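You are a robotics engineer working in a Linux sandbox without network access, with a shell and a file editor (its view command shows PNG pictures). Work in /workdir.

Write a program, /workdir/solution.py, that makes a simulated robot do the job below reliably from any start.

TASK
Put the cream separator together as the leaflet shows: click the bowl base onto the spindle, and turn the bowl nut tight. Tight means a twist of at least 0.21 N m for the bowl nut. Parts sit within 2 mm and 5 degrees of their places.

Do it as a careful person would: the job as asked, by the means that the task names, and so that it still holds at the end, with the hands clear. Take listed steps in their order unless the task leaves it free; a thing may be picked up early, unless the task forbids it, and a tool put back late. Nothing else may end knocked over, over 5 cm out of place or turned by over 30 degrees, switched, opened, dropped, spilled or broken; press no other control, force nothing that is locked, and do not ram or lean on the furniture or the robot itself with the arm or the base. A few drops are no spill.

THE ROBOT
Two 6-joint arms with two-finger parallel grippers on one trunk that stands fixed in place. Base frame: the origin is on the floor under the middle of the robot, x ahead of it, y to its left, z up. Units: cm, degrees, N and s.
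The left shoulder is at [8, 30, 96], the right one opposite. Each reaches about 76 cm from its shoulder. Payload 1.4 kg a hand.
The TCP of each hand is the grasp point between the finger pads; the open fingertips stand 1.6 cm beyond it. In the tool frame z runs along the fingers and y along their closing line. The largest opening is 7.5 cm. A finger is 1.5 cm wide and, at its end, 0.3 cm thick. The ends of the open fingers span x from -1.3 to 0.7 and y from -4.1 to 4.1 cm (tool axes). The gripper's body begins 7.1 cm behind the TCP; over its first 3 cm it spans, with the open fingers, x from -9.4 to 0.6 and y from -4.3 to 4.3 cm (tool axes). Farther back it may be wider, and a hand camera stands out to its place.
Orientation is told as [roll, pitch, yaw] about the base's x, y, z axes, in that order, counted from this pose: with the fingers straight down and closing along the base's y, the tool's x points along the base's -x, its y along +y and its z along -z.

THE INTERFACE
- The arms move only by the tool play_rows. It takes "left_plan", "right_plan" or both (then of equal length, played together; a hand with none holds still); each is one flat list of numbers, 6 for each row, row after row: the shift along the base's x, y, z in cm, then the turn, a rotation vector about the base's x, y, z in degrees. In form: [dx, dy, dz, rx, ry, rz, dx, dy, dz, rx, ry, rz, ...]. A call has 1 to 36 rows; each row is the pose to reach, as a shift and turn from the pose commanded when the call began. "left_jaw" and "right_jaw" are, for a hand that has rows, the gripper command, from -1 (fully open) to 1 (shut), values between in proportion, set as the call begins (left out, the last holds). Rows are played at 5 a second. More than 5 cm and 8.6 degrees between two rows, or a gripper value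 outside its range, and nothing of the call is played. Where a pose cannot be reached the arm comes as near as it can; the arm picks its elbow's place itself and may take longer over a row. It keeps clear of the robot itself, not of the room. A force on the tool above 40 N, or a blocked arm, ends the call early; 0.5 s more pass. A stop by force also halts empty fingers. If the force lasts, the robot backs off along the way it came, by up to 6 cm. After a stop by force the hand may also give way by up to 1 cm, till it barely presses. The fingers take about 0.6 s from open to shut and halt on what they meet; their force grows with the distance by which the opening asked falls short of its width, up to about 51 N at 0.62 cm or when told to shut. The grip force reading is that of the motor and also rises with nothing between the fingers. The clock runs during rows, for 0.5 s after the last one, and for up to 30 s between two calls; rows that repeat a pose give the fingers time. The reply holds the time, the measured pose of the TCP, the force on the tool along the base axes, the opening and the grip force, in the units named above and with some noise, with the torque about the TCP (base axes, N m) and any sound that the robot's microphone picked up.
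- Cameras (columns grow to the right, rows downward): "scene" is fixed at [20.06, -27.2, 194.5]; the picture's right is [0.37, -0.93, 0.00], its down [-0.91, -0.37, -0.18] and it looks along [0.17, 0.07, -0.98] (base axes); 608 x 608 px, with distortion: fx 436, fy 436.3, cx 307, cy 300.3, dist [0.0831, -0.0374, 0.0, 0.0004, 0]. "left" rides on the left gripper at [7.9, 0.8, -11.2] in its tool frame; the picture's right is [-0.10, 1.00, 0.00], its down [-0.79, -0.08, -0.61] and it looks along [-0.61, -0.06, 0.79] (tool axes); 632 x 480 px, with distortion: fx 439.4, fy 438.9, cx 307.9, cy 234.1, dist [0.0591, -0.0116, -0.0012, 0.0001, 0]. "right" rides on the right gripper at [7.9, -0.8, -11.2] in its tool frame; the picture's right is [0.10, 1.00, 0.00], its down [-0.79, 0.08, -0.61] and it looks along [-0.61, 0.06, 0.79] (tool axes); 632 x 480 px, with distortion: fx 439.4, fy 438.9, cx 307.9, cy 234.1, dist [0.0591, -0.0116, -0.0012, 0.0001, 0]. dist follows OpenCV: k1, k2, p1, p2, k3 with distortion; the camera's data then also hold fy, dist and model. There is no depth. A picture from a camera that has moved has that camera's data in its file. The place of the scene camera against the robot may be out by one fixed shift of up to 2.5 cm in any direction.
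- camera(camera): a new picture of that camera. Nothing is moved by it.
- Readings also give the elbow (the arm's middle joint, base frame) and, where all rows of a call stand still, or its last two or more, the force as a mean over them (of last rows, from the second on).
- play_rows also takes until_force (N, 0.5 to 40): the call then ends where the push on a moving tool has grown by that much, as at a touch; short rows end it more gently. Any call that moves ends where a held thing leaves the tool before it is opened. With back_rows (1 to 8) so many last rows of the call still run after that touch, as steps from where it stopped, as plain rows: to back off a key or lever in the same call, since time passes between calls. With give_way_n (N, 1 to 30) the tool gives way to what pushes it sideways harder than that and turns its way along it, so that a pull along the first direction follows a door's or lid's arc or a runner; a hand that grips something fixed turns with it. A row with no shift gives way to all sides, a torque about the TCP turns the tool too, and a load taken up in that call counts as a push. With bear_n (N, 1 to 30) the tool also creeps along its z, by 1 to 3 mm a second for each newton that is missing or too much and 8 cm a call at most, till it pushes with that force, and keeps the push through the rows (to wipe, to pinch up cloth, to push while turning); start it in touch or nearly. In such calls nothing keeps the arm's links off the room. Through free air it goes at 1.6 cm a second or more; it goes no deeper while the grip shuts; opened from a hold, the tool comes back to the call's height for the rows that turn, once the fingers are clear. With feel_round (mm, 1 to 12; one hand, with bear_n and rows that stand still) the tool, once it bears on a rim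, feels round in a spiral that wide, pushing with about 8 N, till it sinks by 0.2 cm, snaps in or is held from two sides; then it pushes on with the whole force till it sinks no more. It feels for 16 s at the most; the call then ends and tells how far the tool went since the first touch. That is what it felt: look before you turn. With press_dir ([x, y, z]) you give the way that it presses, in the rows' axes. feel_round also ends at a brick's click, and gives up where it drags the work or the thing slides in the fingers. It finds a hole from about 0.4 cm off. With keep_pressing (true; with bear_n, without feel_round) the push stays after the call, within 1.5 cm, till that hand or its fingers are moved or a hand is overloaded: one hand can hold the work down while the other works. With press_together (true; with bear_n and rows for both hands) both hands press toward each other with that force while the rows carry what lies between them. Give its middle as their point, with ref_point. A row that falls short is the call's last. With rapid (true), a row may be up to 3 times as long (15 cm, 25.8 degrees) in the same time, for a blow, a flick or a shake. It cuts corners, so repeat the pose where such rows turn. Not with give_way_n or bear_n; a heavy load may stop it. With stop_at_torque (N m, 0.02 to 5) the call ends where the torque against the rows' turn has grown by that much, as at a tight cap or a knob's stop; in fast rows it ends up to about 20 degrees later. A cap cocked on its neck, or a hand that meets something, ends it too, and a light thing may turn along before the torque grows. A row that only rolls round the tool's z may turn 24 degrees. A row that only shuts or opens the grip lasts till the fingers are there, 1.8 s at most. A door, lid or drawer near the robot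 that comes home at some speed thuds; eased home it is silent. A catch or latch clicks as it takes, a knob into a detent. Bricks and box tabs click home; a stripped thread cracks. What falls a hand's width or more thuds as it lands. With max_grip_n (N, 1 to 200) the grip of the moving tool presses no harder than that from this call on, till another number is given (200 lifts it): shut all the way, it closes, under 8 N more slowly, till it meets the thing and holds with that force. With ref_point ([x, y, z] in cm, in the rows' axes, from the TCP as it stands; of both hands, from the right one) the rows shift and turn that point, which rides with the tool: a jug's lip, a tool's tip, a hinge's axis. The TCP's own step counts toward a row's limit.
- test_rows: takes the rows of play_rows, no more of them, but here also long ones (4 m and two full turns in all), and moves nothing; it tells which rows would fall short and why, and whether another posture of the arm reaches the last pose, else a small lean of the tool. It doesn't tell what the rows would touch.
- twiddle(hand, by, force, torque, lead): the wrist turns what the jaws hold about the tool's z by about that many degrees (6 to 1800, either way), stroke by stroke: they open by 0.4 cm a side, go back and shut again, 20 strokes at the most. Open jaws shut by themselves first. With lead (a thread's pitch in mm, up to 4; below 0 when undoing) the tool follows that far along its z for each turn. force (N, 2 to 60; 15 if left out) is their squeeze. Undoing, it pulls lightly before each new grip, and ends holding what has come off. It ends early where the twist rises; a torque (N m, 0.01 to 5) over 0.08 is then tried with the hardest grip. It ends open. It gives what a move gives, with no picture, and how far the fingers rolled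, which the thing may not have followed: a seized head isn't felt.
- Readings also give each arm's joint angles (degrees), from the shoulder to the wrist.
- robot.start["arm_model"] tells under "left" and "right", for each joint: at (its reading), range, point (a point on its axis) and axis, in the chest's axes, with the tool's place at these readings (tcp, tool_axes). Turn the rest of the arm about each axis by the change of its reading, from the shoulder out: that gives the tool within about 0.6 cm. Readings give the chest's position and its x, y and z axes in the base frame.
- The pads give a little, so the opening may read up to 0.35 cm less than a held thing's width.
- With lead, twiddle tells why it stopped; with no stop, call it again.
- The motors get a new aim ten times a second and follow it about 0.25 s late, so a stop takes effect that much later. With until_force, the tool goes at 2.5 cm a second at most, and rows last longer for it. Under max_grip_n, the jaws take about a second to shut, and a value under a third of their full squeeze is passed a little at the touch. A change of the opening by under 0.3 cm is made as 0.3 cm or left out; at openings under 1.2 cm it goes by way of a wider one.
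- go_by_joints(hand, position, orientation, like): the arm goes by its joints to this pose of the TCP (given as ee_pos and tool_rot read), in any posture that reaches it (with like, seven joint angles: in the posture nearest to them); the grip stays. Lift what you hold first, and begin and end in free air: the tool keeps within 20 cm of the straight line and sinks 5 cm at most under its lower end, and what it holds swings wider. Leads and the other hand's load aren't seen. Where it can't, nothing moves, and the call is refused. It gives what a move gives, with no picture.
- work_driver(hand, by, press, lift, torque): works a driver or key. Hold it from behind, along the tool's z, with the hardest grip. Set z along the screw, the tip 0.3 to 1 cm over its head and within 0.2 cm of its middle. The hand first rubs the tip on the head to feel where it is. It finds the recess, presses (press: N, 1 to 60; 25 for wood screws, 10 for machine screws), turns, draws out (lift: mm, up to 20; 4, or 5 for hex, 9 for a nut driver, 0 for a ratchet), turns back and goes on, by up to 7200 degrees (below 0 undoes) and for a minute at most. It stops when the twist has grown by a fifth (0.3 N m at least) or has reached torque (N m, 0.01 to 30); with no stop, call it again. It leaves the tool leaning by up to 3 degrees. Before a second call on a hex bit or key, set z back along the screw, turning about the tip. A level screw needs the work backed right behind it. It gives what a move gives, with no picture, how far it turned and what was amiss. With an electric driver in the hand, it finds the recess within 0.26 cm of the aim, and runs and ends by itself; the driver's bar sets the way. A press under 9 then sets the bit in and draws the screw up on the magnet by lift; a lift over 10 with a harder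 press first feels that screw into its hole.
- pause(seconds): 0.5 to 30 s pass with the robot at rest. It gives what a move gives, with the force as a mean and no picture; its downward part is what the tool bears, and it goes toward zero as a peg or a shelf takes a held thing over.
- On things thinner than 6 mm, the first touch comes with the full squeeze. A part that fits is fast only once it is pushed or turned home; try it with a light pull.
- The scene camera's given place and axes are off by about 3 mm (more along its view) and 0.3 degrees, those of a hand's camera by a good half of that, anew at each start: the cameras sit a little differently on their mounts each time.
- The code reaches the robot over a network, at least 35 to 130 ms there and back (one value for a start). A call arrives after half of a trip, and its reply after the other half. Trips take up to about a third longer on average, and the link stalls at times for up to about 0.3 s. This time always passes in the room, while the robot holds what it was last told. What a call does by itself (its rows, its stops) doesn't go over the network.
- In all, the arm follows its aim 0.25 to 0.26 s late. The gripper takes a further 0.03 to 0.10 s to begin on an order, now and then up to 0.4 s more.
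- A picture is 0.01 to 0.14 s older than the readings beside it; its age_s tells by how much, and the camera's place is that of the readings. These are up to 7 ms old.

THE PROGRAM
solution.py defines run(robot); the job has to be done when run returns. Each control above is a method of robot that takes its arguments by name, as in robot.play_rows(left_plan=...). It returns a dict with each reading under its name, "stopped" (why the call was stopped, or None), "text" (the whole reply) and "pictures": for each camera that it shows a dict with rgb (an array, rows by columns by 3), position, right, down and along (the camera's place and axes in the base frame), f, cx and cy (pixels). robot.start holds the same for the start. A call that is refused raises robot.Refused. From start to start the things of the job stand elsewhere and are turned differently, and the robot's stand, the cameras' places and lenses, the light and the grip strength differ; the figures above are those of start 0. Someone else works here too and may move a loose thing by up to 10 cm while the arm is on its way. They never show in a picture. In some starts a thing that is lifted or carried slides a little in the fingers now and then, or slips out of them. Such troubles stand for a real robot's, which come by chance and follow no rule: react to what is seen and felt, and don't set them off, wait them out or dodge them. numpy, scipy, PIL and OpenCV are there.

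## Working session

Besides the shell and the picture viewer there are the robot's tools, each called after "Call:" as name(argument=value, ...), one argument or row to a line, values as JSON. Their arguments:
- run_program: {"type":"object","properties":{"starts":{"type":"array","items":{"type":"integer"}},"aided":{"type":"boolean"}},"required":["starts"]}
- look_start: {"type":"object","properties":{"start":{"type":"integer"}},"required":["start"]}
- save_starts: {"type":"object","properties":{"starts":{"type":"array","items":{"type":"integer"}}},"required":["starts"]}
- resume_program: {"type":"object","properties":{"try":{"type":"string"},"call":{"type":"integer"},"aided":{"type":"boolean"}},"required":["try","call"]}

Start 0 reads:
time_s: 0.0
left_ee_pos: [30.57, 29.82, 103.12]
left_tool_rot: [-0.2, -0.2, -0.6]
left_ft_force: [0.3, 0.1, -0.1]
left_torque: [0.01, 0.0, 0.0]
left_gripper_width: 7.49
left_gripper_force: 0.1
left_joint angles: [0.4, 4.7, 0.0, 88.1, 87.1, 89.8, -0.3]
left_elbow: [10.09, 30.01, 122.29]
right_ee_pos: [16.69, -53.43, 103.09]
right_tool_rot: [-0.4, -0.2, -0.3]
right_ft_force: [0.1, -0.4, 0.2]
right_torque: [0.0, 0.0, 0.02]
right_gripper_width: 7.49
right_gripper_force: 0.0
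right_joint angles: [-57.2, 2.0, 0.0, 90.9, 86.7, 90.0, -57.0]
right_elbow: [7.59, -32.5, 122.4]
chest position: [-0.01, 0.0, 95.99]
chest axes: [[1.0, 0.0, 0.0], [0.0, 1.0, 0.0], [0.0, 0.0, 1.0]]
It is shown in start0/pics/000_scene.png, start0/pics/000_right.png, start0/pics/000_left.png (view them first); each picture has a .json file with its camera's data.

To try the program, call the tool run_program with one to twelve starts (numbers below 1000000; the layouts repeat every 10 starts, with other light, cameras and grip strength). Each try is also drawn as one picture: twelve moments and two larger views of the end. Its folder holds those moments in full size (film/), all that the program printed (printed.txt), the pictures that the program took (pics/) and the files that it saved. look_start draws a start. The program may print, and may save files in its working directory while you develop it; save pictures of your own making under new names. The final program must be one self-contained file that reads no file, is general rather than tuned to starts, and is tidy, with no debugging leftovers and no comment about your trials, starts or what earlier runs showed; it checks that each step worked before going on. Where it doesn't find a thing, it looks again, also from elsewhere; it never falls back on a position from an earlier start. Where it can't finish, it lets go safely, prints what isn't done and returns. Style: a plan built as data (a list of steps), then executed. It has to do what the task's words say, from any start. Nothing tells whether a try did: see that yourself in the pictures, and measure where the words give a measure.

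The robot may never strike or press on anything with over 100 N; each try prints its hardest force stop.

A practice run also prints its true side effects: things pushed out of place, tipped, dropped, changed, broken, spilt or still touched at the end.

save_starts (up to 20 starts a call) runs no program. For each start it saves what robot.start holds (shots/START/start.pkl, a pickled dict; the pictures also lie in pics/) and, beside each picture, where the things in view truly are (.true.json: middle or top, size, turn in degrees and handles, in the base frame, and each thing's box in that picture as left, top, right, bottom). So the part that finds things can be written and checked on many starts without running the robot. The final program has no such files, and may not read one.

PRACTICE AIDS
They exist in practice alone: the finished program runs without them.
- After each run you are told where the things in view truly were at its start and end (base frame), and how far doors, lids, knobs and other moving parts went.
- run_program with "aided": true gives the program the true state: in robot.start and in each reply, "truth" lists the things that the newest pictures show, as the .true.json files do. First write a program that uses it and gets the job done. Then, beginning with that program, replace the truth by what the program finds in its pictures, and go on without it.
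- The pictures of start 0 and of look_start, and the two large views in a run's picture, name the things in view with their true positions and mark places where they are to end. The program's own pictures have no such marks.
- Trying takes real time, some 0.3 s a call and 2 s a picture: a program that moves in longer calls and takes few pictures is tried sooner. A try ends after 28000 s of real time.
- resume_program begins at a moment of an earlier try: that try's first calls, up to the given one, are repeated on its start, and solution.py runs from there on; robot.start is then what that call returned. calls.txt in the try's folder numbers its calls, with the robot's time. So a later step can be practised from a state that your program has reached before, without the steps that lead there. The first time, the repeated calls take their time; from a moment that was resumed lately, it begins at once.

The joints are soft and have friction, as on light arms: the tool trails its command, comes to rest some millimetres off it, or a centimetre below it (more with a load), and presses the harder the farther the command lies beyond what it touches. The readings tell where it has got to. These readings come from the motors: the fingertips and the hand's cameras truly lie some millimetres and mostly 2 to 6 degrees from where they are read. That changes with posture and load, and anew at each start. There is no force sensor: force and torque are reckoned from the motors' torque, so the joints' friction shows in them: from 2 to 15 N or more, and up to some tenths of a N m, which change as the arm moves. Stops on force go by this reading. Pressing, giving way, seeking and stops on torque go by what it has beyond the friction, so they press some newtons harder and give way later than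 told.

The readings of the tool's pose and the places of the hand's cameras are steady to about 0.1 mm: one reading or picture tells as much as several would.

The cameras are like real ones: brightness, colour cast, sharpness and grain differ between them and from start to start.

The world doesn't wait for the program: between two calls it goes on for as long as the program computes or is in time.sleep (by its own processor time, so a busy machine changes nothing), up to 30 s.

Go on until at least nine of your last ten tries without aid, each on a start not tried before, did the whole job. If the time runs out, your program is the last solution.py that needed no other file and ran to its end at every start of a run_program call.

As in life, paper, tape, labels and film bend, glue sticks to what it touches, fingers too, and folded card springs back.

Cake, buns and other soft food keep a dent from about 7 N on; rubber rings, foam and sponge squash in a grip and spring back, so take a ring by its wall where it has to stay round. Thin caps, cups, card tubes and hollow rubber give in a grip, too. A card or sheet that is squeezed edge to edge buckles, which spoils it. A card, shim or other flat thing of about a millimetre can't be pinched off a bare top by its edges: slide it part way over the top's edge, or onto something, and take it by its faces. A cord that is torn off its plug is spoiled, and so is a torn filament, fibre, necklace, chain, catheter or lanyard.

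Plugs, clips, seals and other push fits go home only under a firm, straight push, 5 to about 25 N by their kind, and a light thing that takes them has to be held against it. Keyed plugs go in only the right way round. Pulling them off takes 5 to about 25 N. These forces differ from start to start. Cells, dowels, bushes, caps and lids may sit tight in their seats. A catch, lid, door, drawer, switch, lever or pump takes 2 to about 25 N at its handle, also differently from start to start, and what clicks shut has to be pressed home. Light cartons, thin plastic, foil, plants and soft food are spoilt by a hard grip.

```bash
cd /workdir; ls -laR . | head -60; cat start0/pics/*.json; nproc; free -g; python3 -c "import cv2, scipy, numpy; print(cv2.__version__, scipy.__version__, numpy.__version__)"; pip list 2>/dev/null
```

```text
.:
total 16
drwxr-xr-x  4 agent agent 4096 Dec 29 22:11 .
drwxr-xr-x 22 root  root  4096 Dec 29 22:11 ..
drwxr-xr-x  2 agent agent 4096 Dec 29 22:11 pics
drwxr-xr-x  3 agent agent 4096 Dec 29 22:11 start0

./pics:
total 8
drwxr-xr-x 2 agent agent 4096 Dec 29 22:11 .
drwxr-xr-x 4 agent agent 4096 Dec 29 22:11 ..

./start0:
total 12
drwxr-xr-x 3 agent agent 4096 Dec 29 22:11 .
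drwxr-xr-x 4 agent agent 4096 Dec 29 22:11 ..
drwxr-xr-x 2 agent agent 4096 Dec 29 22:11 pics

./start0/pics:
total 1352
drwxr-xr-x 2 agent agent   4096 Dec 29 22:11 .
drwxr-xr-x 3 agent agent   4096 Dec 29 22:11 ..
-rw-r--r-- 1 agent agent    274 Jan  1  1970 000_left.json
-rw-r--r-- 1 agent agent 424018 Jan  1  1970 000_left.png
-rw-r--r-- 1 agent agent    276 Jan  1  1970 000_right.json
-rw-r--r-- 1 agent agent 426609 Jan  1  1970 000_right.png
-rw-r--r-- 1 agent agent    268 Jan  1  1970 000_scene.json
-rw-r--r-- 1 agent agent 507704 Jan  1  1970 000_scene.png
{"position": [22.6, 30.58, 114.28], "right": [0.1077, 0.9942, -0.003], "down": [0.7837, -0.083, 0.6155], "along": [0.6117, -0.0687, -0.7881], "f": 439.4, "cx": 307.9, "cy": 234.1, "fy": 438.9, "dist": [0.0591, -0.0116, -0.0012, 0.0001, 0], "model": "radial", "age_s": 0.034}{"position": [8.69, -54.04, 114.33], "right": [-0.0935, 0.9956, -0.0066], "down": [0.7841, 0.0778, 0.6158], "along": [0.6135, 0.0524, -0.7879], "f": 439.4, "cx": 307.9, "cy": 234.1, "fy": 438.9, "dist": [0.0591, -0.0116, -0.0012, 0.0001, 0], "model": "radial", "age_s": 0.038}{"position": [20.06, -27.2, 194.5], "right": [0.3745, -0.9272, 0.0], "down": [-0.9123, -0.3684, -0.179], "along": [0.1659, 0.067, -0.9839], "f": 436.0, "cx": 307.0, "cy": 300.3, "fy": 436.3, "dist": [0.0831, -0.0374, 0.0, 0.0004, 0], "model": "radial", "age_s": 0.108}2
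               total        used        free      shared  buff/cache   available
Mem:               3           0           3           0           0           3
Swap:              0           0           0
4.12.0 1.16.1 2.3.5
```

View /workdir/start0/pics/000_scene.png

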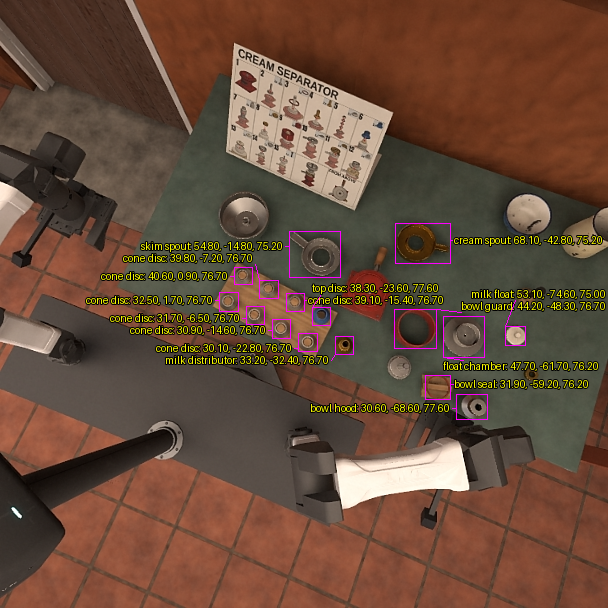

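View /workdir/start0/pics/000_right.png

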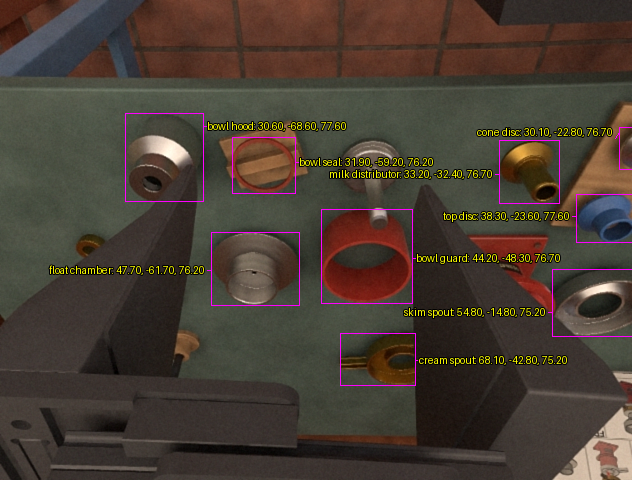

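View /workdir/start0/pics/000_left.png

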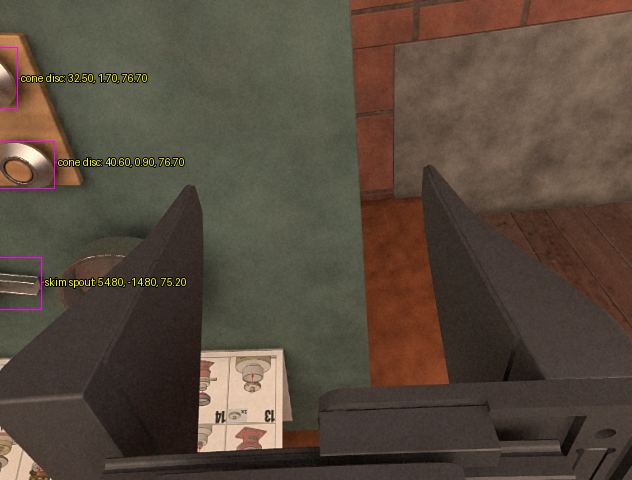

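Call:
save_starts(
  starts=[0,1,2,3,4,5,6,7,8,9,10,11,12,13,14,15,16,17,18,19],
)

```text
shots/0: start.pkl, pics/000_scene.true.json, pics/000_right.true.json, pics/000_left.true.json
shots/1: start.pkl, pics/000_scene.true.json, pics/000_right.true.json, pics/000_left.true.json
shots/2: start.pkl, pics/000_scene.true.json, pics/000_right.true.json, pics/000_left.true.json
shots/3: start.pkl, pics/000_scene.true.json, pics/000_right.true.json, pics/000_left.true.json
shots/4: start.pkl, pics/000_scene.true.json, pics/000_right.true.json, pics/000_left.true.json
shots/5: start.pkl, pics/000_scene.true.json, pics/000_right.true.json, pics/000_left.true.json
shots/6: start.pkl, pics/000_scene.true.json, pics/000_right.true.json, pics/000_left.true.json
shots/7: start.pkl, pics/000_scene.true.json, pics/000_right.true.json, pics/000_left.true.json
shots/8: start.pkl, pics/000_scene.true.json, pics/000_right.true.json, pics/000_left.true.json
shots/9: start.pkl, pics/000_scene.true.json, pics/000_right.true.json, pics/000_left.true.json
shots/10: start.pkl, pics/000_scene.true.json, pics/000_right.true.json, pics/000_left.true.json
shots/11: start.pkl, pics/000_scene.true.json, pics/000_right.true.json, pics/000_left.true.json
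shots/12: start.pkl, pics/000_scene.true.json, pics/000_right.true.json, pics/000_left.true.json
shots/13: start.pkl, pics/000_scene.true.json, pics/000_right.true.json, pics/000_left.true.json
shots/14: start.pkl, pics/000_scene.true.json, pics/000_right.true.json, pics/000_left.true.json
shots/15: start.pkl, pics/000_scene.true.json, pics/000_right.true.json, pics/000_left.true.json
shots/16: start.pkl, pics/000_scene.true.json, pics/000_right.true.json, pics/000_left.true.json
shots/17: start.pkl, pics/000_scene.true.json, pics/000_right.true.json, pics/000_left.true.json
shots/18: start.pkl, pics/000_scene.true.json, pics/000_right.true.json, pics/000_left.true.json
shots/19: start.pkl, pics/000_scene.true.json, pics/000_right.true.json, pics/000_left.true.json
```

Call:
look_start(
  start=1,
)

```text
time_s: 0.0
left_ee_pos: [30.46, 13.01, 99.81]
left_tool_rot: [-0.4, 0.3, -0.4]
left_ft_force: [0.1, 1.3, -0.4]
left_torque: [0.03, -0.02, -0.01]
left_gripper_width: 7.51
left_gripper_force: 0.0
left_joint angles: [30.3, 14.1, 0.0, 84.6, 81.4, 89.5, 29.8]
left_elbow: [13.3, 25.7, 121.59]
right_ee_pos: [26.07, -46.62, 99.66]
right_tool_rot: [-0.6, 0.2, -0.2]
right_ft_force: [-0.5, 0.6, -0.6]
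right_torque: [0.01, 0.02, -0.02]
right_gripper_width: 7.51
right_gripper_force: 0.1
right_joint angles: [-33.9, 5.1, 0.0, 95.6, 79.2, 90.6, -33.7]
right_elbow: [9.6, -32.39, 122.31]
chest position: [-0.0, -0.02, 95.99]
chest axes: [[1.0, -0.0002, 0.0], [0.0002, 1.0, 0.0], [0.0, 0.0, 1.0]]
pictures: runs/002_start1/pics/000_scene.png, runs/002_start1/pics/000_right.png, runs/002_start1/pics/000_left.png
```

```bash
cd /workdir; ls shots/0 shots/0/pics; cat shots/0/pics/000_scene.true.json; echo; python3 -c "
import pickle
d=pickle.load(open('shots/0/start.pkl','rb'))
for k,v in d.items():
    if k=='pictures':
        for c,p in v.items(): print(c,{a:(b if a!='rgb' else b.shape) for a,b in p.items()})
    else: print(k,':',v)
"
```

```text
shots/0:
pics
start.pkl

shots/0/pics:
000_left.json
000_left.png
000_left.true.json
000_right.json
000_right.png
000_right.true.json
000_scene.json
000_scene.png
000_scene.true.json
{"time_s": 0.0, "things": [{"name": "bowl seal", "centre": [31.9, -59.2, 76.2], "size": [6.3, 6.3, 0.4], "yaw": -75.0, "tilt": 0, "foot_top_z": [76.0, 76.4], "box": [425, 375, 450, 399]}, {"name": "milk distributor", "centre": [33.2, -32.4, 76.7], "size": [5.0, 5.0, 5.4], "yaw": -112.0, "tilt": 0, "foot_top_z": [74.0, 79.4], "box": [335, 336, 353, 354]}, {"name": "cone disc", "centre": [32.5, 1.7, 76.7], "size": [5.0, 5.0, 1.3], "yaw": -95.0, "tilt": 0, "foot_top_z": [76.1, 77.4], "box": [219, 292, 238, 311]}, {"name": "cone disc", "centre": [31.7, -6.5, 76.7], "size": [5.0, 5.0, 1.3], "yaw": -95.0, "tilt": 0, "foot_top_z": [76.1, 77.4], "box": [246, 306, 264, 324]}, {"name": "cone disc", "centre": [30.9, -14.6, 76.7], "size": [5.0, 5.0, 1.3], "yaw": -95.0, "tilt": 0, "foot_top_z": [76.1, 77.4], "box": [272, 319, 290, 338]}, {"name": "cone disc", "centre":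 [30.1, -22.8, 76.7], "size": [5.0, 5.0, 1.3], "yaw": -95.0, "tilt": 0, "foot_top_z": [76.1, 77.4], "box": [298, 333, 317, 351]}, {"name": "cone disc", "centre": [40.6, 0.9, 76.7], "size": [5.0, 5.0, 1.3], "yaw": -95.0, "tilt": 0, "foot_top_z": [76.1, 77.4], "box": [234, 267, 252, 284]}, {"name": "cone disc", "centre": [39.8, -7.2, 76.7], "size": [5.0, 5.0, 1.3], "yaw": -95.0, "tilt": 0, "foot_top_z": [76.1, 77.4], "box": [259, 280, 278, 298]}, {"name": "cone disc", "centre": [39.1, -15.4, 76.7], "size": [5.0, 5.0, 1.3], "yaw": -95.0, "tilt": 0, "foot_top_z": [76.1, 77.4], "box": [286, 293, 304, 311]}, {"name": "top disc", "centre": [38.3, -23.6, 77.6], "size": [5.0, 5.0, 3.0], "yaw": -95.0, "tilt": 0, "foot_top_z": [76.1, 79.1], "box": [312, 307, 330, 325]}, {"name": "bowl hood", "centre": [30.6, -68.6, 77.6], "size": [6.3, 6.3, 7.2], "yaw": -89.0, "tilt": 0, "foot_top_z": [74.0, 81.2], "box": [456, 394, 487, 419]}, {"name": "bowl guard", "centre": [44.2, -48.3, 76.7], "size": [10.1, 10.1, 5.4], "yaw": -95.0, "tilt": 0, "foot_top_z": [74.0, 79.4], "box": [394, 309, 436, 348]}, {"name": "skim spout", "centre": [54.8, -14.8, 75.2], "size": [16.4, 11.0, 2.5], "yaw": 73.0, "tilt": 0, "foot_top_z": [74.0, 76.5], "box": [289, 231, 340, 277]}, {"name": "cream spout", "centre": [68.1, -42.8, 75.2], "size": [15.1, 11.0, 2.5], "yaw": -79.0, "tilt": 0, "foot_top_z": [74.0, 76.5], "box": [395, 223, 450, 263]}, {"name": "float chamber", "centre": [47.7, -61.7, 76.2], "size": [11.0, 11.0, 4.5], "yaw": -92.0, "tilt": 0, "foot_top_z": [74.0, 78.5], "box": [443, 316, 484, 357]}, {"name": "milk float", "centre": [53.1, -74.6, 75.0], "size": [5.2, 5.2, 2.1], "yaw": -54.0, "tilt": 0, "foot_top_z": [74.0, 76.1], "box": [505, 326, 525, 345]}]}
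stopped : None
text : time_s: 0.0
left_ee_pos: [30.57, 29.82, 103.12]
left_tool_rot: [-0.2, -0.2, -0.6]
left_ft_force: [0.3, 0.1, -0.1]
left_torque: [0.01, 0.0, 0.0]
left_gripper_width: 7.49
left_gripper_force: 0.1
left_joint angles: [0.4, 4.7, 0.0, 88.1, 87.1, 89.8, -0.3]
left_elbow: [10.09, 30.01, 122.29]
right_ee_pos: [16.69, -53.43, 103.09]
right_tool_rot: [-0.4, -0.2, -0.3]
right_ft_force: [0.1, -0.4, 0.2]
right_torque: [0.0, 0.0, 0.02]
right_gripper_width: 7.49
right_gripper_force: 0.0
right_joint angles: [-57.2, 2.0, 0.0, 90.9, 86.7, 90.0, -57.0]
right_elbow: [7.59, -32.5, 122.4]
chest position: [-0.01, 0.0, 95.99]
chest axes: [[1.0, 0.0, 0.0], [0.0, 1.0, 0.0], [0.0, 0.0, 1.0]]
time_s : 0.0
left_ee_pos : [30.57, 29.82, 103.12]
left_tool_rot : [-0.2, -0.2, -0.6]
left_ft_force : [0.3, 0.1, -0.1]
left_torque : [0.01, 0.0, 0.0]
left_gripper_width : 7.49
left_gripper_force : 0.1
left_joint angles : [0.4, 4.7, 0.0, 88.1, 87.1, 89.8, -0.3]
left_elbow : [10.09, 30.01, 122.29]
right_ee_pos : [16.69, -53.43, 103.09]
right_tool_rot : [-0.4, -0.2, -0.3]
right_ft_force : [0.1, -0.4, 0.2]
right_torque : [0.0, 0.0, 0.02]
right_gripper_width : 7.49
right_gripper_force : 0.0
right_joint angles : [-57.2, 2.0, 0.0, 90.9, 86.7, 90.0, -57.0]
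right_elbow : [7.59, -32.5, 122.4]
chest position : [-0.01, 0.0, 95.99]
chest axes : [[1.0, 0.0, 0.0], [0.0, 1.0, 0.0], [0.0, 0.0, 1.0]]
scene {'position': array([ 20.06, -27.2 , 194.5 ]), 'right': array([ 0.3745, -0.9272,  0.    ]), 'down': array([-0.9123, -0.3684, -0.179 ]), 'along': array([ 0.1659,  0.067 , -0.9839]), 'f': 436.0, 'cx': 307.0, 'cy': 300.3, 'fy': 436.3, 'dist': array([ 0.0831, -0.0374,  0.    ,  0.0004,  0.    ]), 'model': 'radial', 'age_s': 0.108, 'rgb': (608, 608, 3)}
right {'position': array([  8.69, -54.04, 114.33]), 'right': array([-0.0935,  0.9956, -0.0066]), 'down': array([0.7841, 0.0778, 0.6158]), 'along': array([ 0.6135,  0.0524, -0.7879]), 'f': 439.4, 'cx': 307.9, 'cy': 234.1, 'fy': 438.9, 'dist': array([ 0.0591, -0.0116, -0.0012,  0.0001,  0.    ]), 'model': 'radial', 'age_s': 0.038, 'rgb': (480, 632, 3)}
left {'position': array([ 22.6 ,  30.58, 114.28]), 'right': array([ 0.1077,  0.9942, -0.003 ]), 'down': array([ 0.7837, -0.083 ,  0.6155]), 'along': array([ 0.6117, -0.0687, -0.7881]), 'f': 439.4, 'cx': 307.9, 'cy': 234.1, 'fy': 438.9, 'dist': array([ 0.0591, -0.0116, -0.0012,  0.0001,  0.    ]), 'model': 'radial', 'age_s': 0.034, 'rgb': (480, 632, 3)}
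arm_model : {'left': {'at': [0.36, 4.67, 0.0, 88.05, 87.11, 89.79, -0.28], 'range': [[-148.0, 173.0], [-88.0, 118.0], [0.0, 0.0], [2.0, 175.0], [-88.0, 88.0], [2.0, 178.0], [-118.0, 118.0]], 'point': [[6.0, 30.0, -4.09], [8.0, 29.98, 0.0], [8.0, 29.98, 0.0], [10.15, 29.97, 26.31], [34.91, 29.81, 31.14], [38.88, 29.79, 23.76], [34.94, 29.8, 20.21]], 'axis': [[0.0, 0.0, -1.0], [0.0063, 1.0, 0.0], [0.0, 0.0, 0.0], [0.0063, 1.0, 0.0], [0.0063, 1.0, 0.0], [1.0, -0.0063, 0.0031], [-0.003, 0.0037, 1.0]], 'slides': [False, False, False, False, False, False, False], 'tcp': [30.58, 29.81, 7.1], 'tool_axes': [[-0.9999, 0.0113, -0.0031], [0.0113, 0.9999, -0.0036], [0.003, -0.0037, -1.0]]}, 'right': {'at': [-57.22, 2.03, 0.0, 90.85, 86.67, 89.99, -56.96], 'range': [[-148.0, 173.0], [-88.0, 118.0], [0.0, 0.0], [2.0, 175.0], [-88.0, 88.0], [2.0, 178.0], [-118.0, 118.0]], 'point': [[6.0, -30.0, -4.09], [7.08, -31.68, 0.0], [7.08, -31.68, 0.0], [7.59, -32.47, 26.38], [21.0, -53.29, 31.14], [23.17, -56.66, 23.77], [21.05, -53.37, 20.21]], 'axis': [[0.0, 0.0, 1.0], [0.8408, 0.5414, 0.0], [0.0, 0.0, 0.0], [0.8408, 0.5414, 0.0], [0.8408, 0.5414, 0.0], [-0.5414, 0.8407, -0.0077], [0.0043, -0.0064, -1.0]], 'slides': [False, False, False, False, False, False, False], 'tcp': [16.7, -53.43, 7.09], 'tool_axes': [[-1.0, 0.0045, -0.0043], [0.0046, 1.0, -0.0064], [0.0043, -0.0064, -1.0]]}}
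```

View /workdir/runs/002_start1/pics/000_scene.png

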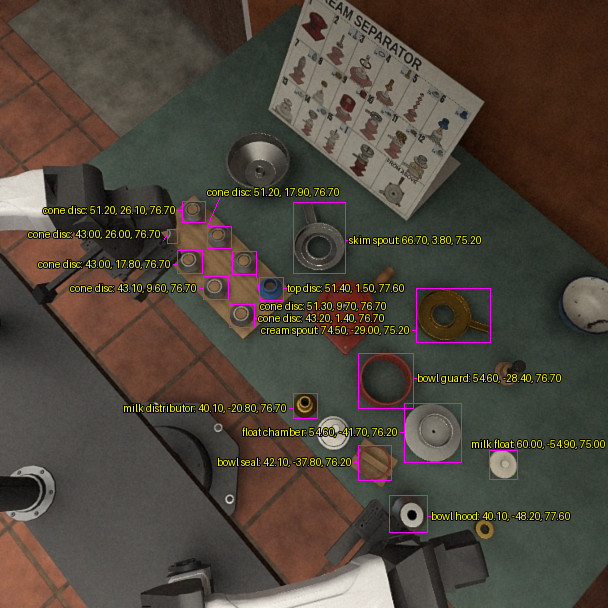

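```bash
cd /workdir; mkdir -p v; cat > tile.py <<'E'
import sys, cv2, numpy as np
def tile(ims, cols, out=None, labels=None):
    h=max(i.shape[0] for i in ims); w=max(i.shape[1] for i in ims)
    rows=(len(ims)+cols-1)//cols
    T=np.zeros((rows*h,cols*w,3),np.uint8)
    for k,i in enumerate(ims):
        if i.ndim==2: i=cv2.cvtColor(i,cv2.COLOR_GRAY2BGR)
        y,x=(k//cols)*h,(k%cols)*w
        T[y:y+i.shape[0],x:x+i.shape[1]]=i
        if labels: cv2.putText(T,str(labels[k]),(x+3,y+14),0,0.5,(0,255,255),1)
    if out: cv2.imwrite(out,T)
    return T
if __name__=='__main__':
    out=sys.argv[1]; cols=int(sys.argv[2]); sc=float(sys.argv[3])
    fs=sys.argv[4:]
    tile([cv2.resize(cv2.imread(f),None,fx=sc,fy=sc,interpolation=cv2.INTER_AREA if sc<1 else cv2.INTER_CUBIC) for f in fs],cols,out,[f.split('/')[-1][:-4] if 'shots' not in f else f.split('/')[1] for f in fs])
E
python3 tile.py v/a.png 3 1 shots/{0,2,3,4,5,6}/pics/000_scene.png; python3 tile.py v/b.png 3 1 shots/{7,8,9,10,11,12}/pics/000_scene.png
python3 -c "
import pickle
for s in range(20):
    d=pickle.load(open(f'shots/{s}/start.pkl','rb'))
    p=d['pictures']['scene']; print(s,p['position'],p['along'],p['f'],p['rgb'].shape,d['pictures']['left']['f'],d['pictures']['left']['rgb'].shape,d['left_ee_pos'],d['right_ee_pos'],d['chest position'])
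"
```

```text
0 [ 20.06 -27.2  194.5 ] [ 0.1659  0.067  -0.9839] 436.0 (608, 608, 3) 439.4 (480, 632, 3) [30.57, 29.82, 103.12] [16.69, -53.43, 103.09] [-0.01, 0.0, 95.99]
1 [ 30.86 -30.75 189.55] [ 0.2079  0.2162 -0.954 ] 575.4 (608, 608, 3) 439.4 (480, 632, 3) [30.46, 13.01, 99.81] [26.07, -46.62, 99.66] [-0.0, -0.02, 95.99]
2 [ 34.75 -24.44 193.2 ] [ 0.1848  0.0937 -0.9783] 652.6 (608, 608, 3) 439.4 (480, 632, 3) [26.48, 45.73, 99.56] [25.94, -46.6, 99.64] [0.0, -0.0, 96.01]
3 [ 30.97  26.43 190.41] [ 0.221  -0.2638 -0.9389] 477.3 (608, 608, 3) 439.4 (480, 632, 3) [30.25, 13.69, 99.77] [26.67, -46.24, 99.8] [0.0, 0.0, 96.01]
4 [ 32.61  29.23 187.71] [ 0.1972 -0.3241 -0.9252] 523.7 (608, 608, 3) 439.4 (480, 632, 3) [26.51, 45.83, 102.3] [26.13, -46.81, 99.69] [-0.0, 0.01, 95.99]
5 [ 15.16 -41.33 220.89] [ 0.2959  0.2001 -0.934 ] 778.6 (608, 608, 3) 439.4 (480, 632, 3) [30.74, 12.9, 99.8] [25.76, -46.59, 99.43] [-0.0, 0.0, 95.99]
6 [ 10.98  28.45 219.72] [ 0.2679 -0.249  -0.9307] 712.4 (608, 608, 3) 439.4 (480, 632, 3) [26.59, 45.63, 99.47] [26.02, -46.88, 99.59] [-0.0, -0.01, 95.99]
7 [ 31.48   9.81 192.91] [ 0.1734 -0.1489 -0.9735] 494.2 (608, 608, 3) 439.4 (480, 632, 3) [25.95, 46.32, 99.55] [26.6, -46.03, 99.64] [-0.01, -0.0, 96.0]
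8 [ 30.11 -40.6  180.75] [ 0.1623  0.2752 -0.9476] 537.4 (608, 608, 3) 439.4 (480, 632, 3) [29.51, 15.31, 102.3] [26.36, -46.38, 99.62] [-0.0, 0.01, 96.01]
9 [ 34.8  -21.37 193.85] [ 0.2127  0.0923 -0.9727] 585.6 (608, 608, 3) 439.4 (480, 632, 3) [25.86, 46.49, 99.56] [26.62, -45.59, 99.63] [-0.02, 0.01, 96.0]
10 [ 16.75 -39.45 194.33] [ 0.2215  0.0372 -0.9745] 599.4 (608, 608, 3) 439.4 (480, 632, 3) [27.37, 0.81, 99.9] [27.43, -39.88, 99.67] [0.0, 0.01, 95.99]
11 [ 35.54  -9.12 191.45] [ 0.1135  0.029  -0.9931] 502.6 (608, 608, 3) 439.4 (480, 632, 3) [29.49, 14.95, 99.81] [25.95, -46.33, 99.54] [-0.01, 0.01, 96.0]
12 [ 33.93  -5.05 194.79] [ 0.116  -0.0673 -0.991 ] 564.1 (608, 608, 3) 439.4 (480, 632, 3) [26.52, 45.78, 101.66] [26.17, -46.87, 102.17] [-0.02, -0.02, 96.0]
13 [ 22.68  70.2  204.73] [ 0.2248 -0.4976 -0.8377] 688.4 (608, 608, 3) 439.4 (480, 632, 3) [30.97, 12.65, 99.77] [26.4, -45.9, 99.52] [0.0, -0.01, 95.99]
14 [ 20.31   7.43 190.9 ] [ 0.2046 -0.0993 -0.9738] 500.0 (608, 608, 3) 439.4 (480, 632, 3) [26.51, 45.83, 102.25] [25.87, -46.38, 99.66] [0.0, 0.01, 96.01]
15 [ 23.53   8.05 190.36] [ 0.1922 -0.0938 -0.9769] 468.7 (608, 608, 3) 439.4 (480, 632, 3) [26.62, 45.53, 99.41] [25.76, -46.58, 99.44] [0.02, -0.0, 96.0]
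16 [ 22.52  19.72 188.13] [ 0.2436 -0.232  -0.9417] 536.7 (608, 608, 3) 439.4 (480, 632, 3) [26.63, 45.69, 101.91] [25.81, -46.6, 102.54] [0.0, -0.0, 95.99]
17 [ 35.82 -51.05 184.27] [ 0.1066  0.3429 -0.9333] 503.0 (608, 608, 3) 439.4 (480, 632, 3) [30.58, 13.28, 99.75] [26.73, -46.13, 99.82] [-0.0, 0.01, 96.01]
18 [ 33.6  -45.99 179.69] [ 0.1216  0.302  -0.9455] 530.9 (608, 608, 3) 439.4 (480, 632, 3) [30.0, 14.38, 99.79] [26.14, -46.1, 99.63] [0.0, -0.01, 96.02]
19 [ 39.95 -39.93 184.34] [ 0.0874  0.2542 -0.9632] 507.4 (608, 608, 3) 439.4 (480, 632, 3) [30.08, 14.1, 99.79] [26.59, -45.64, 99.62] [0.0, -0.02, 95.99]
```

View /workdir/v/a.png

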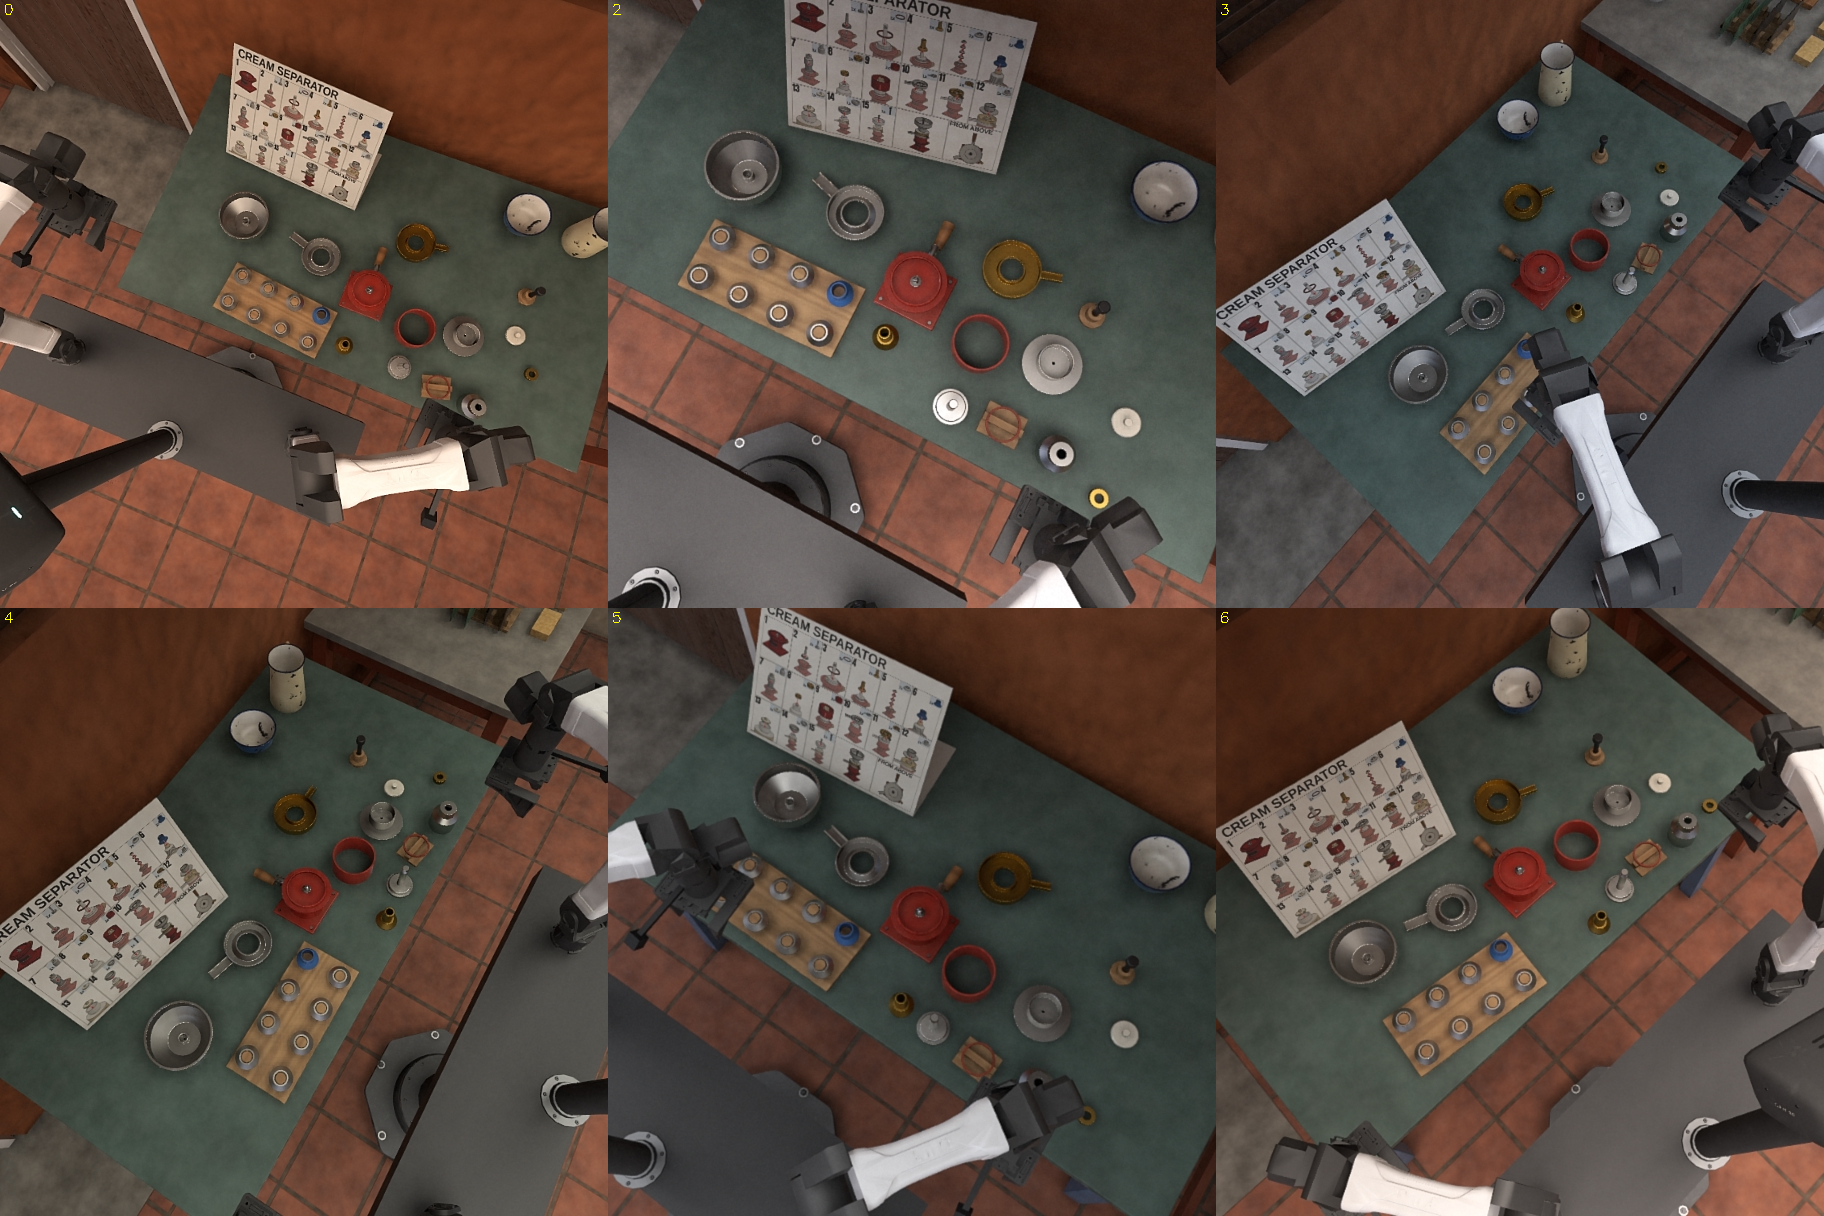

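View /workdir/v/b.png

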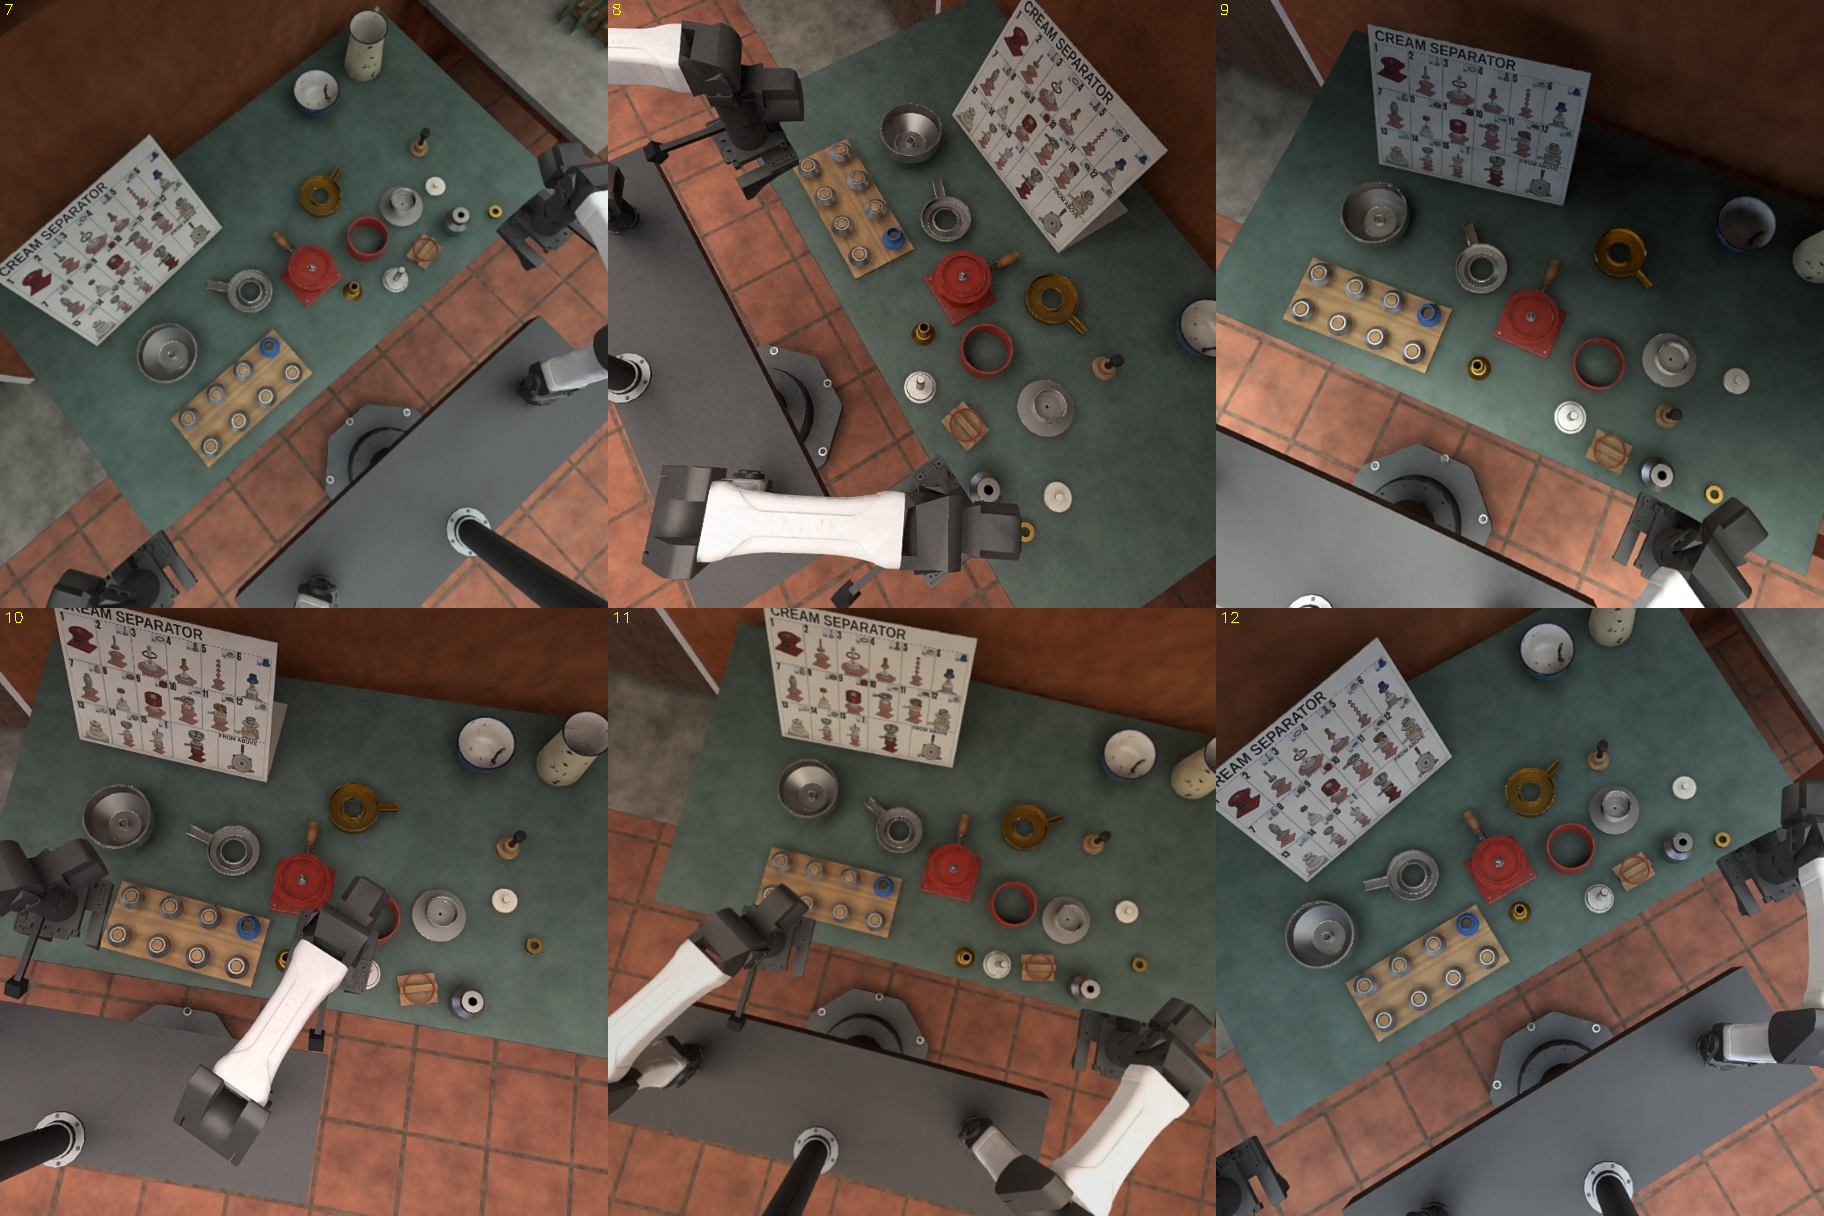

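```bash
cd /workdir; python3 -c "
import json,collections
D=collections.defaultdict(dict)
for s in range(20):
    for c in ['scene','left','right']:
        for t in json.load(open(f'shots/{s}/pics/000_{c}.true.json'))['things']:
            if t['name']=='cone disc': 
                D[t['name']][(s,tuple(t['centre']))]=t
            else: D[t['name']][(s,)]=t
for n,v in D.items():
    print(n, list(v.values())[0]['size'],list(v.values())[0]['foot_top_z'], set(k for t in v.values() for k in t))
    if n!='cone disc':
        print('   ',' '.join(f\"{k[0]}:({t['centre'][0]},{t['centre'][1]},{t['centre'][2]}|{t['yaw']:.0f})\" for k,t in v.items()))
    else: print(collections.Counter(k[0] for k in v))
"
python3 - <<'E'
import cv2
im=cv2.imread('/workdir/shots/2/pics/000_scene.png')[0:190,170:440]
cv2.imwrite('/workdir/v/a.png',cv2.resize(im,None,fx=5,fy=5,interpolation=cv2.INTER_CUBIC))
E
```

```text
bowl seal [6.3, 6.3, 0.4] [76.0, 76.4] {'name', 'centre', 'yaw', 'size', 'tilt', 'box', 'foot_top_z'}
    0:(31.9,-59.2,76.2|-75) 1:(42.1,-37.8,76.2|-77) 2:(43.5,-38.0,76.2|-90) 3:(41.2,-36.4,76.2|-77) 4:(42.9,-39.1,76.2|-99) 5:(42.3,-37.2,76.2|-93) 6:(43.8,-38.2,76.2|-95) 7:(44.6,-38.9,76.2|-80) 8:(44.1,-37.6,76.2|-79) 9:(41.1,-37.4,76.2|-93) 10:(31.9,-59.2,76.2|-75) 11:(42.2,-37.7,76.2|-77) 12:(43.5,-38.0,76.2|-90) 13:(41.2,-36.4,76.2|-77) 14:(42.9,-39.1,76.2|-99) 15:(42.3,-37.2,76.2|-93) 16:(43.8,-38.2,76.2|-95) 17:(44.6,-38.9,76.2|-80) 18:(44.1,-37.6,76.2|-79) 19:(41.1,-37.4,76.2|-93)
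milk distributor [5.0, 5.0, 5.4] [74.0, 79.4] {'name', 'centre', 'yaw', 'size', 'tilt', 'box', 'foot_top_z'}
    0:(33.2,-32.4,76.7|-112) 1:(40.1,-20.8,76.7|-85) 2:(48.2,-12.0,76.7|-88) 3:(46.1,-11.9,76.7|-81) 4:(40.1,-19.0,76.7|-84) 5:(43.1,-19.2,76.7|-88) 6:(39.9,-19.4,76.7|-84) 7:(48.7,-18.2,76.7|-85) 8:(46.7,-17.5,76.7|-94) 9:(45.8,-6.9,76.7|-84) 10:(33.2,-32.4,76.7|-112) 11:(40.1,-20.8,76.7|-85) 12:(48.2,-12.0,76.7|-88) 13:(46.1,-11.9,76.7|-81) 14:(40.1,-19.0,76.7|-84) 15:(43.1,-19.2,76.7|-88) 16:(39.9,-19.4,76.7|-84) 17:(48.7,-18.2,76.7|-85) 18:(46.7,-17.5,76.7|-94) 19:(45.8,-6.9,76.7|-84)
cone disc [5.0, 5.0, 1.3] [76.1, 77.4] {'name', 'centre', 'yaw', 'size', 'tilt', 'box', 'foot_top_z'}
Counter({0: 7, 1: 7, 2: 7, 3: 7, 4: 7, 5: 7, 6: 7, 7: 7, 8: 7, 9: 7, 10: 7, 11: 7, 12: 7, 13: 7, 14: 7, 15: 7, 16: 7, 17: 7, 18: 7, 19: 7})
top disc [5.0, 5.0, 3.0] [76.1, 79.1] {'name', 'centre', 'yaw', 'size', 'tilt', 'box', 'foot_top_z'}
    0:(38.3,-23.6,77.6|-95) 1:(51.4,1.5,77.6|-90) 2:(51.3,-1.0,77.6|-89) 3:(49.2,3.9,77.6|-90) 4:(50.7,-0.7,77.6|-89) 5:(48.4,-2.4,77.6|-92) 6:(49.4,0.8,77.6|-96) 7:(51.1,6.6,77.6|-89) 8:(51.7,3.6,77.6|-91) 9:(51.5,6.9,77.6|-88) 10:(38.3,-23.6,77.6|-95) 11:(51.4,1.5,77.6|-90) 12:(51.3,-1.0,77.6|-89) 13:(49.2,3.9,77.6|-90) 14:(50.7,-0.7,77.6|-89) 15:(48.4,-2.4,77.6|-92) 16:(49.4,0.8,77.6|-96) 17:(51.1,6.6,77.6|-89) 18:(51.7,3.6,77.6|-91) 19:(51.5,6.9,77.6|-88)
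bowl hood [6.3, 6.3, 7.2] [74.0, 81.2] {'name', 'centre', 'yaw', 'size', 'tilt', 'box', 'foot_top_z'}
    0:(30.6,-68.6,77.6|-89) 1:(40.1,-48.2,77.6|-91) 2:(43.2,-48.2,77.6|-121) 3:(40.8,-47.1,77.6|-99) 4:(40.7,-49.3,77.6|-90) 5:(44.0,-48.4,77.6|-99) 6:(42.3,-48.4,77.6|-112) 7:(45.0,-49.4,77.6|-84) 8:(41.0,-49.1,77.6|-95) 9:(40.8,-47.0,77.6|-90) 10:(30.6,-68.6,77.6|-89) 11:(40.1,-48.2,77.6|-91) 12:(43.2,-48.2,77.6|-121) 13:(40.8,-47.1,77.6|-99) 14:(40.7,-49.3,77.6|-90) 15:(44.0,-48.4,77.6|-99) 16:(42.3,-48.4,77.6|-112) 17:(45.0,-49.4,77.6|-84) 18:(41.0,-49.1,77.6|-95) 19:(40.8,-47.0,77.6|-90)
bowl guard [10.1, 10.1, 5.4] [74.0, 79.4] {'name', 'centre', 'yaw', 'size', 'tilt', 'box', 'foot_top_z'}
    0:(44.2,-48.3,76.7|-95) 1:(54.6,-28.4,76.7|-85) 2:(54.4,-28.1,76.7|-98) 3:(54.1,-27.2,76.7|-87) 4:(54.0,-27.3,76.7|-94) 5:(54.9,-26.8,76.7|-112) 6:(56.0,-28.0,76.7|-94) 7:(56.1,-29.3,76.7|-91) 8:(55.2,-27.5,76.7|-93) 9:(55.7,-28.9,76.7|-93) 10:(44.2,-48.3,76.7|-95) 11:(54.6,-28.4,76.7|-85) 12:(54.4,-28.1,76.7|-98) 13:(54.1,-27.2,76.7|-87) 14:(54.0,-27.3,76.7|-94) 15:(54.9,-26.8,76.7|-112) 16:(56.0,-28.0,76.7|-94) 17:(56.1,-29.3,76.7|-91) 18:(55.2,-27.5,76.7|-92) 19:(55.7,-28.9,76.7|-93)
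skim spout [16.4, 11.0, 2.5] [74.0, 76.5] {'name', 'centre', 'yaw', 'size', 'tilt', 'box', 'foot_top_z'}
    0:(54.8,-14.8,75.2|73) 1:(66.7,3.8,75.2|60) 2:(67.4,6.6,75.2|73) 3:(65.3,5.7,75.2|74) 4:(65.0,5.7,75.2|74) 5:(63.4,6.8,75.2|77) 6:(64.9,4.5,75.2|70) 7:(67.2,3.1,75.2|40) 8:(64.9,4.5,75.2|70) 9:(67.1,2.9,75.2|41) 10:(54.8,-14.8,75.2|73) 11:(66.7,3.8,75.2|60) 12:(67.4,6.5,75.2|73) 13:(65.3,5.7,75.2|74) 14:(65.0,5.7,75.2|74) 15:(63.4,6.8,75.2|77) 16:(64.9,4.5,75.2|70) 17:(67.2,3.1,75.2|40) 18:(64.9,4.5,75.2|70) 19:(67.1,2.9,75.2|41)
cream spout [15.1, 11.0, 2.5] [74.0, 76.5] {'name', 'centre', 'yaw', 'size', 'tilt', 'box', 'foot_top_z'}
    0:(68.1,-42.8,75.2|-79) 1:(74.5,-29.0,75.2|-62) 2:(70.6,-29.3,75.2|-73) 3:(76.4,-29.5,75.2|-112) 4:(73.3,-33.9,75.2|-89) 5:(77.2,-23.6,75.2|-67) 6:(76.1,-25.2,75.2|-109) 7:(73.5,-30.5,75.2|-73) 8:(73.8,-26.9,75.2|-79) 9:(79.1,-26.3,75.2|-117) 10:(68.1,-42.8,75.2|-79) 11:(74.5,-29.0,75.2|-62) 12:(70.6,-29.3,75.2|-73) 13:(76.4,-29.5,75.2|-112) 14:(73.3,-33.9,75.2|-89) 15:(77.2,-23.6,75.2|-67) 16:(76.1,-25.2,75.2|-109) 17:(73.5,-30.5,75.2|-73) 18:(73.8,-26.9,75.2|-79) 19:(79.1,-26.3,75.2|-117)
float chamber [11.0, 11.0, 4.5] [74.0, 78.5] {'name', 'centre', 'yaw', 'size', 'tilt', 'box', 'foot_top_z'}
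    0:(47.7,-61.7,76.2|-92) 1:(54.6,-41.7,76.2|-90) 2:(57.5,-41.5,76.2|-90) 3:(57.5,-42.1,76.2|-83) 4:(54.0,-41.8,76.2|-92) 5:(57.0,-42.5,76.2|-94) 6:(57.7,-43.0,76.2|-90) 7:(57.5,-43.0,76.2|-91) 8:(59.7,-42.7,76.2|-92) 9:(62.9,-42.1,76.2|-86) 10:(47.7,-61.7,76.2|-92) 11:(54.6,-41.7,76.2|-90) 12:(57.5,-41.5,76.2|-90) 13:(57.6,-42.1,76.2|-83) 14:(54.0,-41.8,76.2|-92) 15:(57.0,-42.5,76.2|-94) 16:(57.7,-43.0,76.2|-90) 17:(57.5,-43.0,76.2|-91) 18:(59.7,-42.6,76.2|-92) 19:(62.9,-42.1,76.2|-86)
milk float [5.2, 5.2, 2.1] [74.0, 76.1] {'name', 'centre', 'yaw', 'size', 'tilt', 'box', 'foot_top_z'}
    0:(53.1,-74.6,75.0|-54) 1:(60.0,-54.9,75.0|-101) 2:(54.0,-57.5,75.0|-101) 3:(47.4,-55.4,75.0|-90) 4:(55.8,-52.3,75.0|-105) 5:(62.4,-57.4,75.0|-57) 6:(55.0,-54.6,75.0|-114) 7:(55.8,-53.4,75.0|-88) 8:(52.1,-57.1,75.0|-112) 9:(64.4,-55.9,75.0|-54) 10:(53.1,-74.6,75.0|-54) 11:(60.1,-54.9,75.0|-101) 12:(54.0,-57.5,75.0|-101) 13:(47.4,-55.4,75.0|-90) 14:(55.8,-52.3,75.0|-105) 15:(62.4,-57.4,75.0|-57) 16:(55.0,-54.6,75.0|-114) 17:(55.8,-53.4,75.0|-88) 18:(52.1,-57.1,75.0|-112) 19:(64.4,-55.9,75.0|-54)
```

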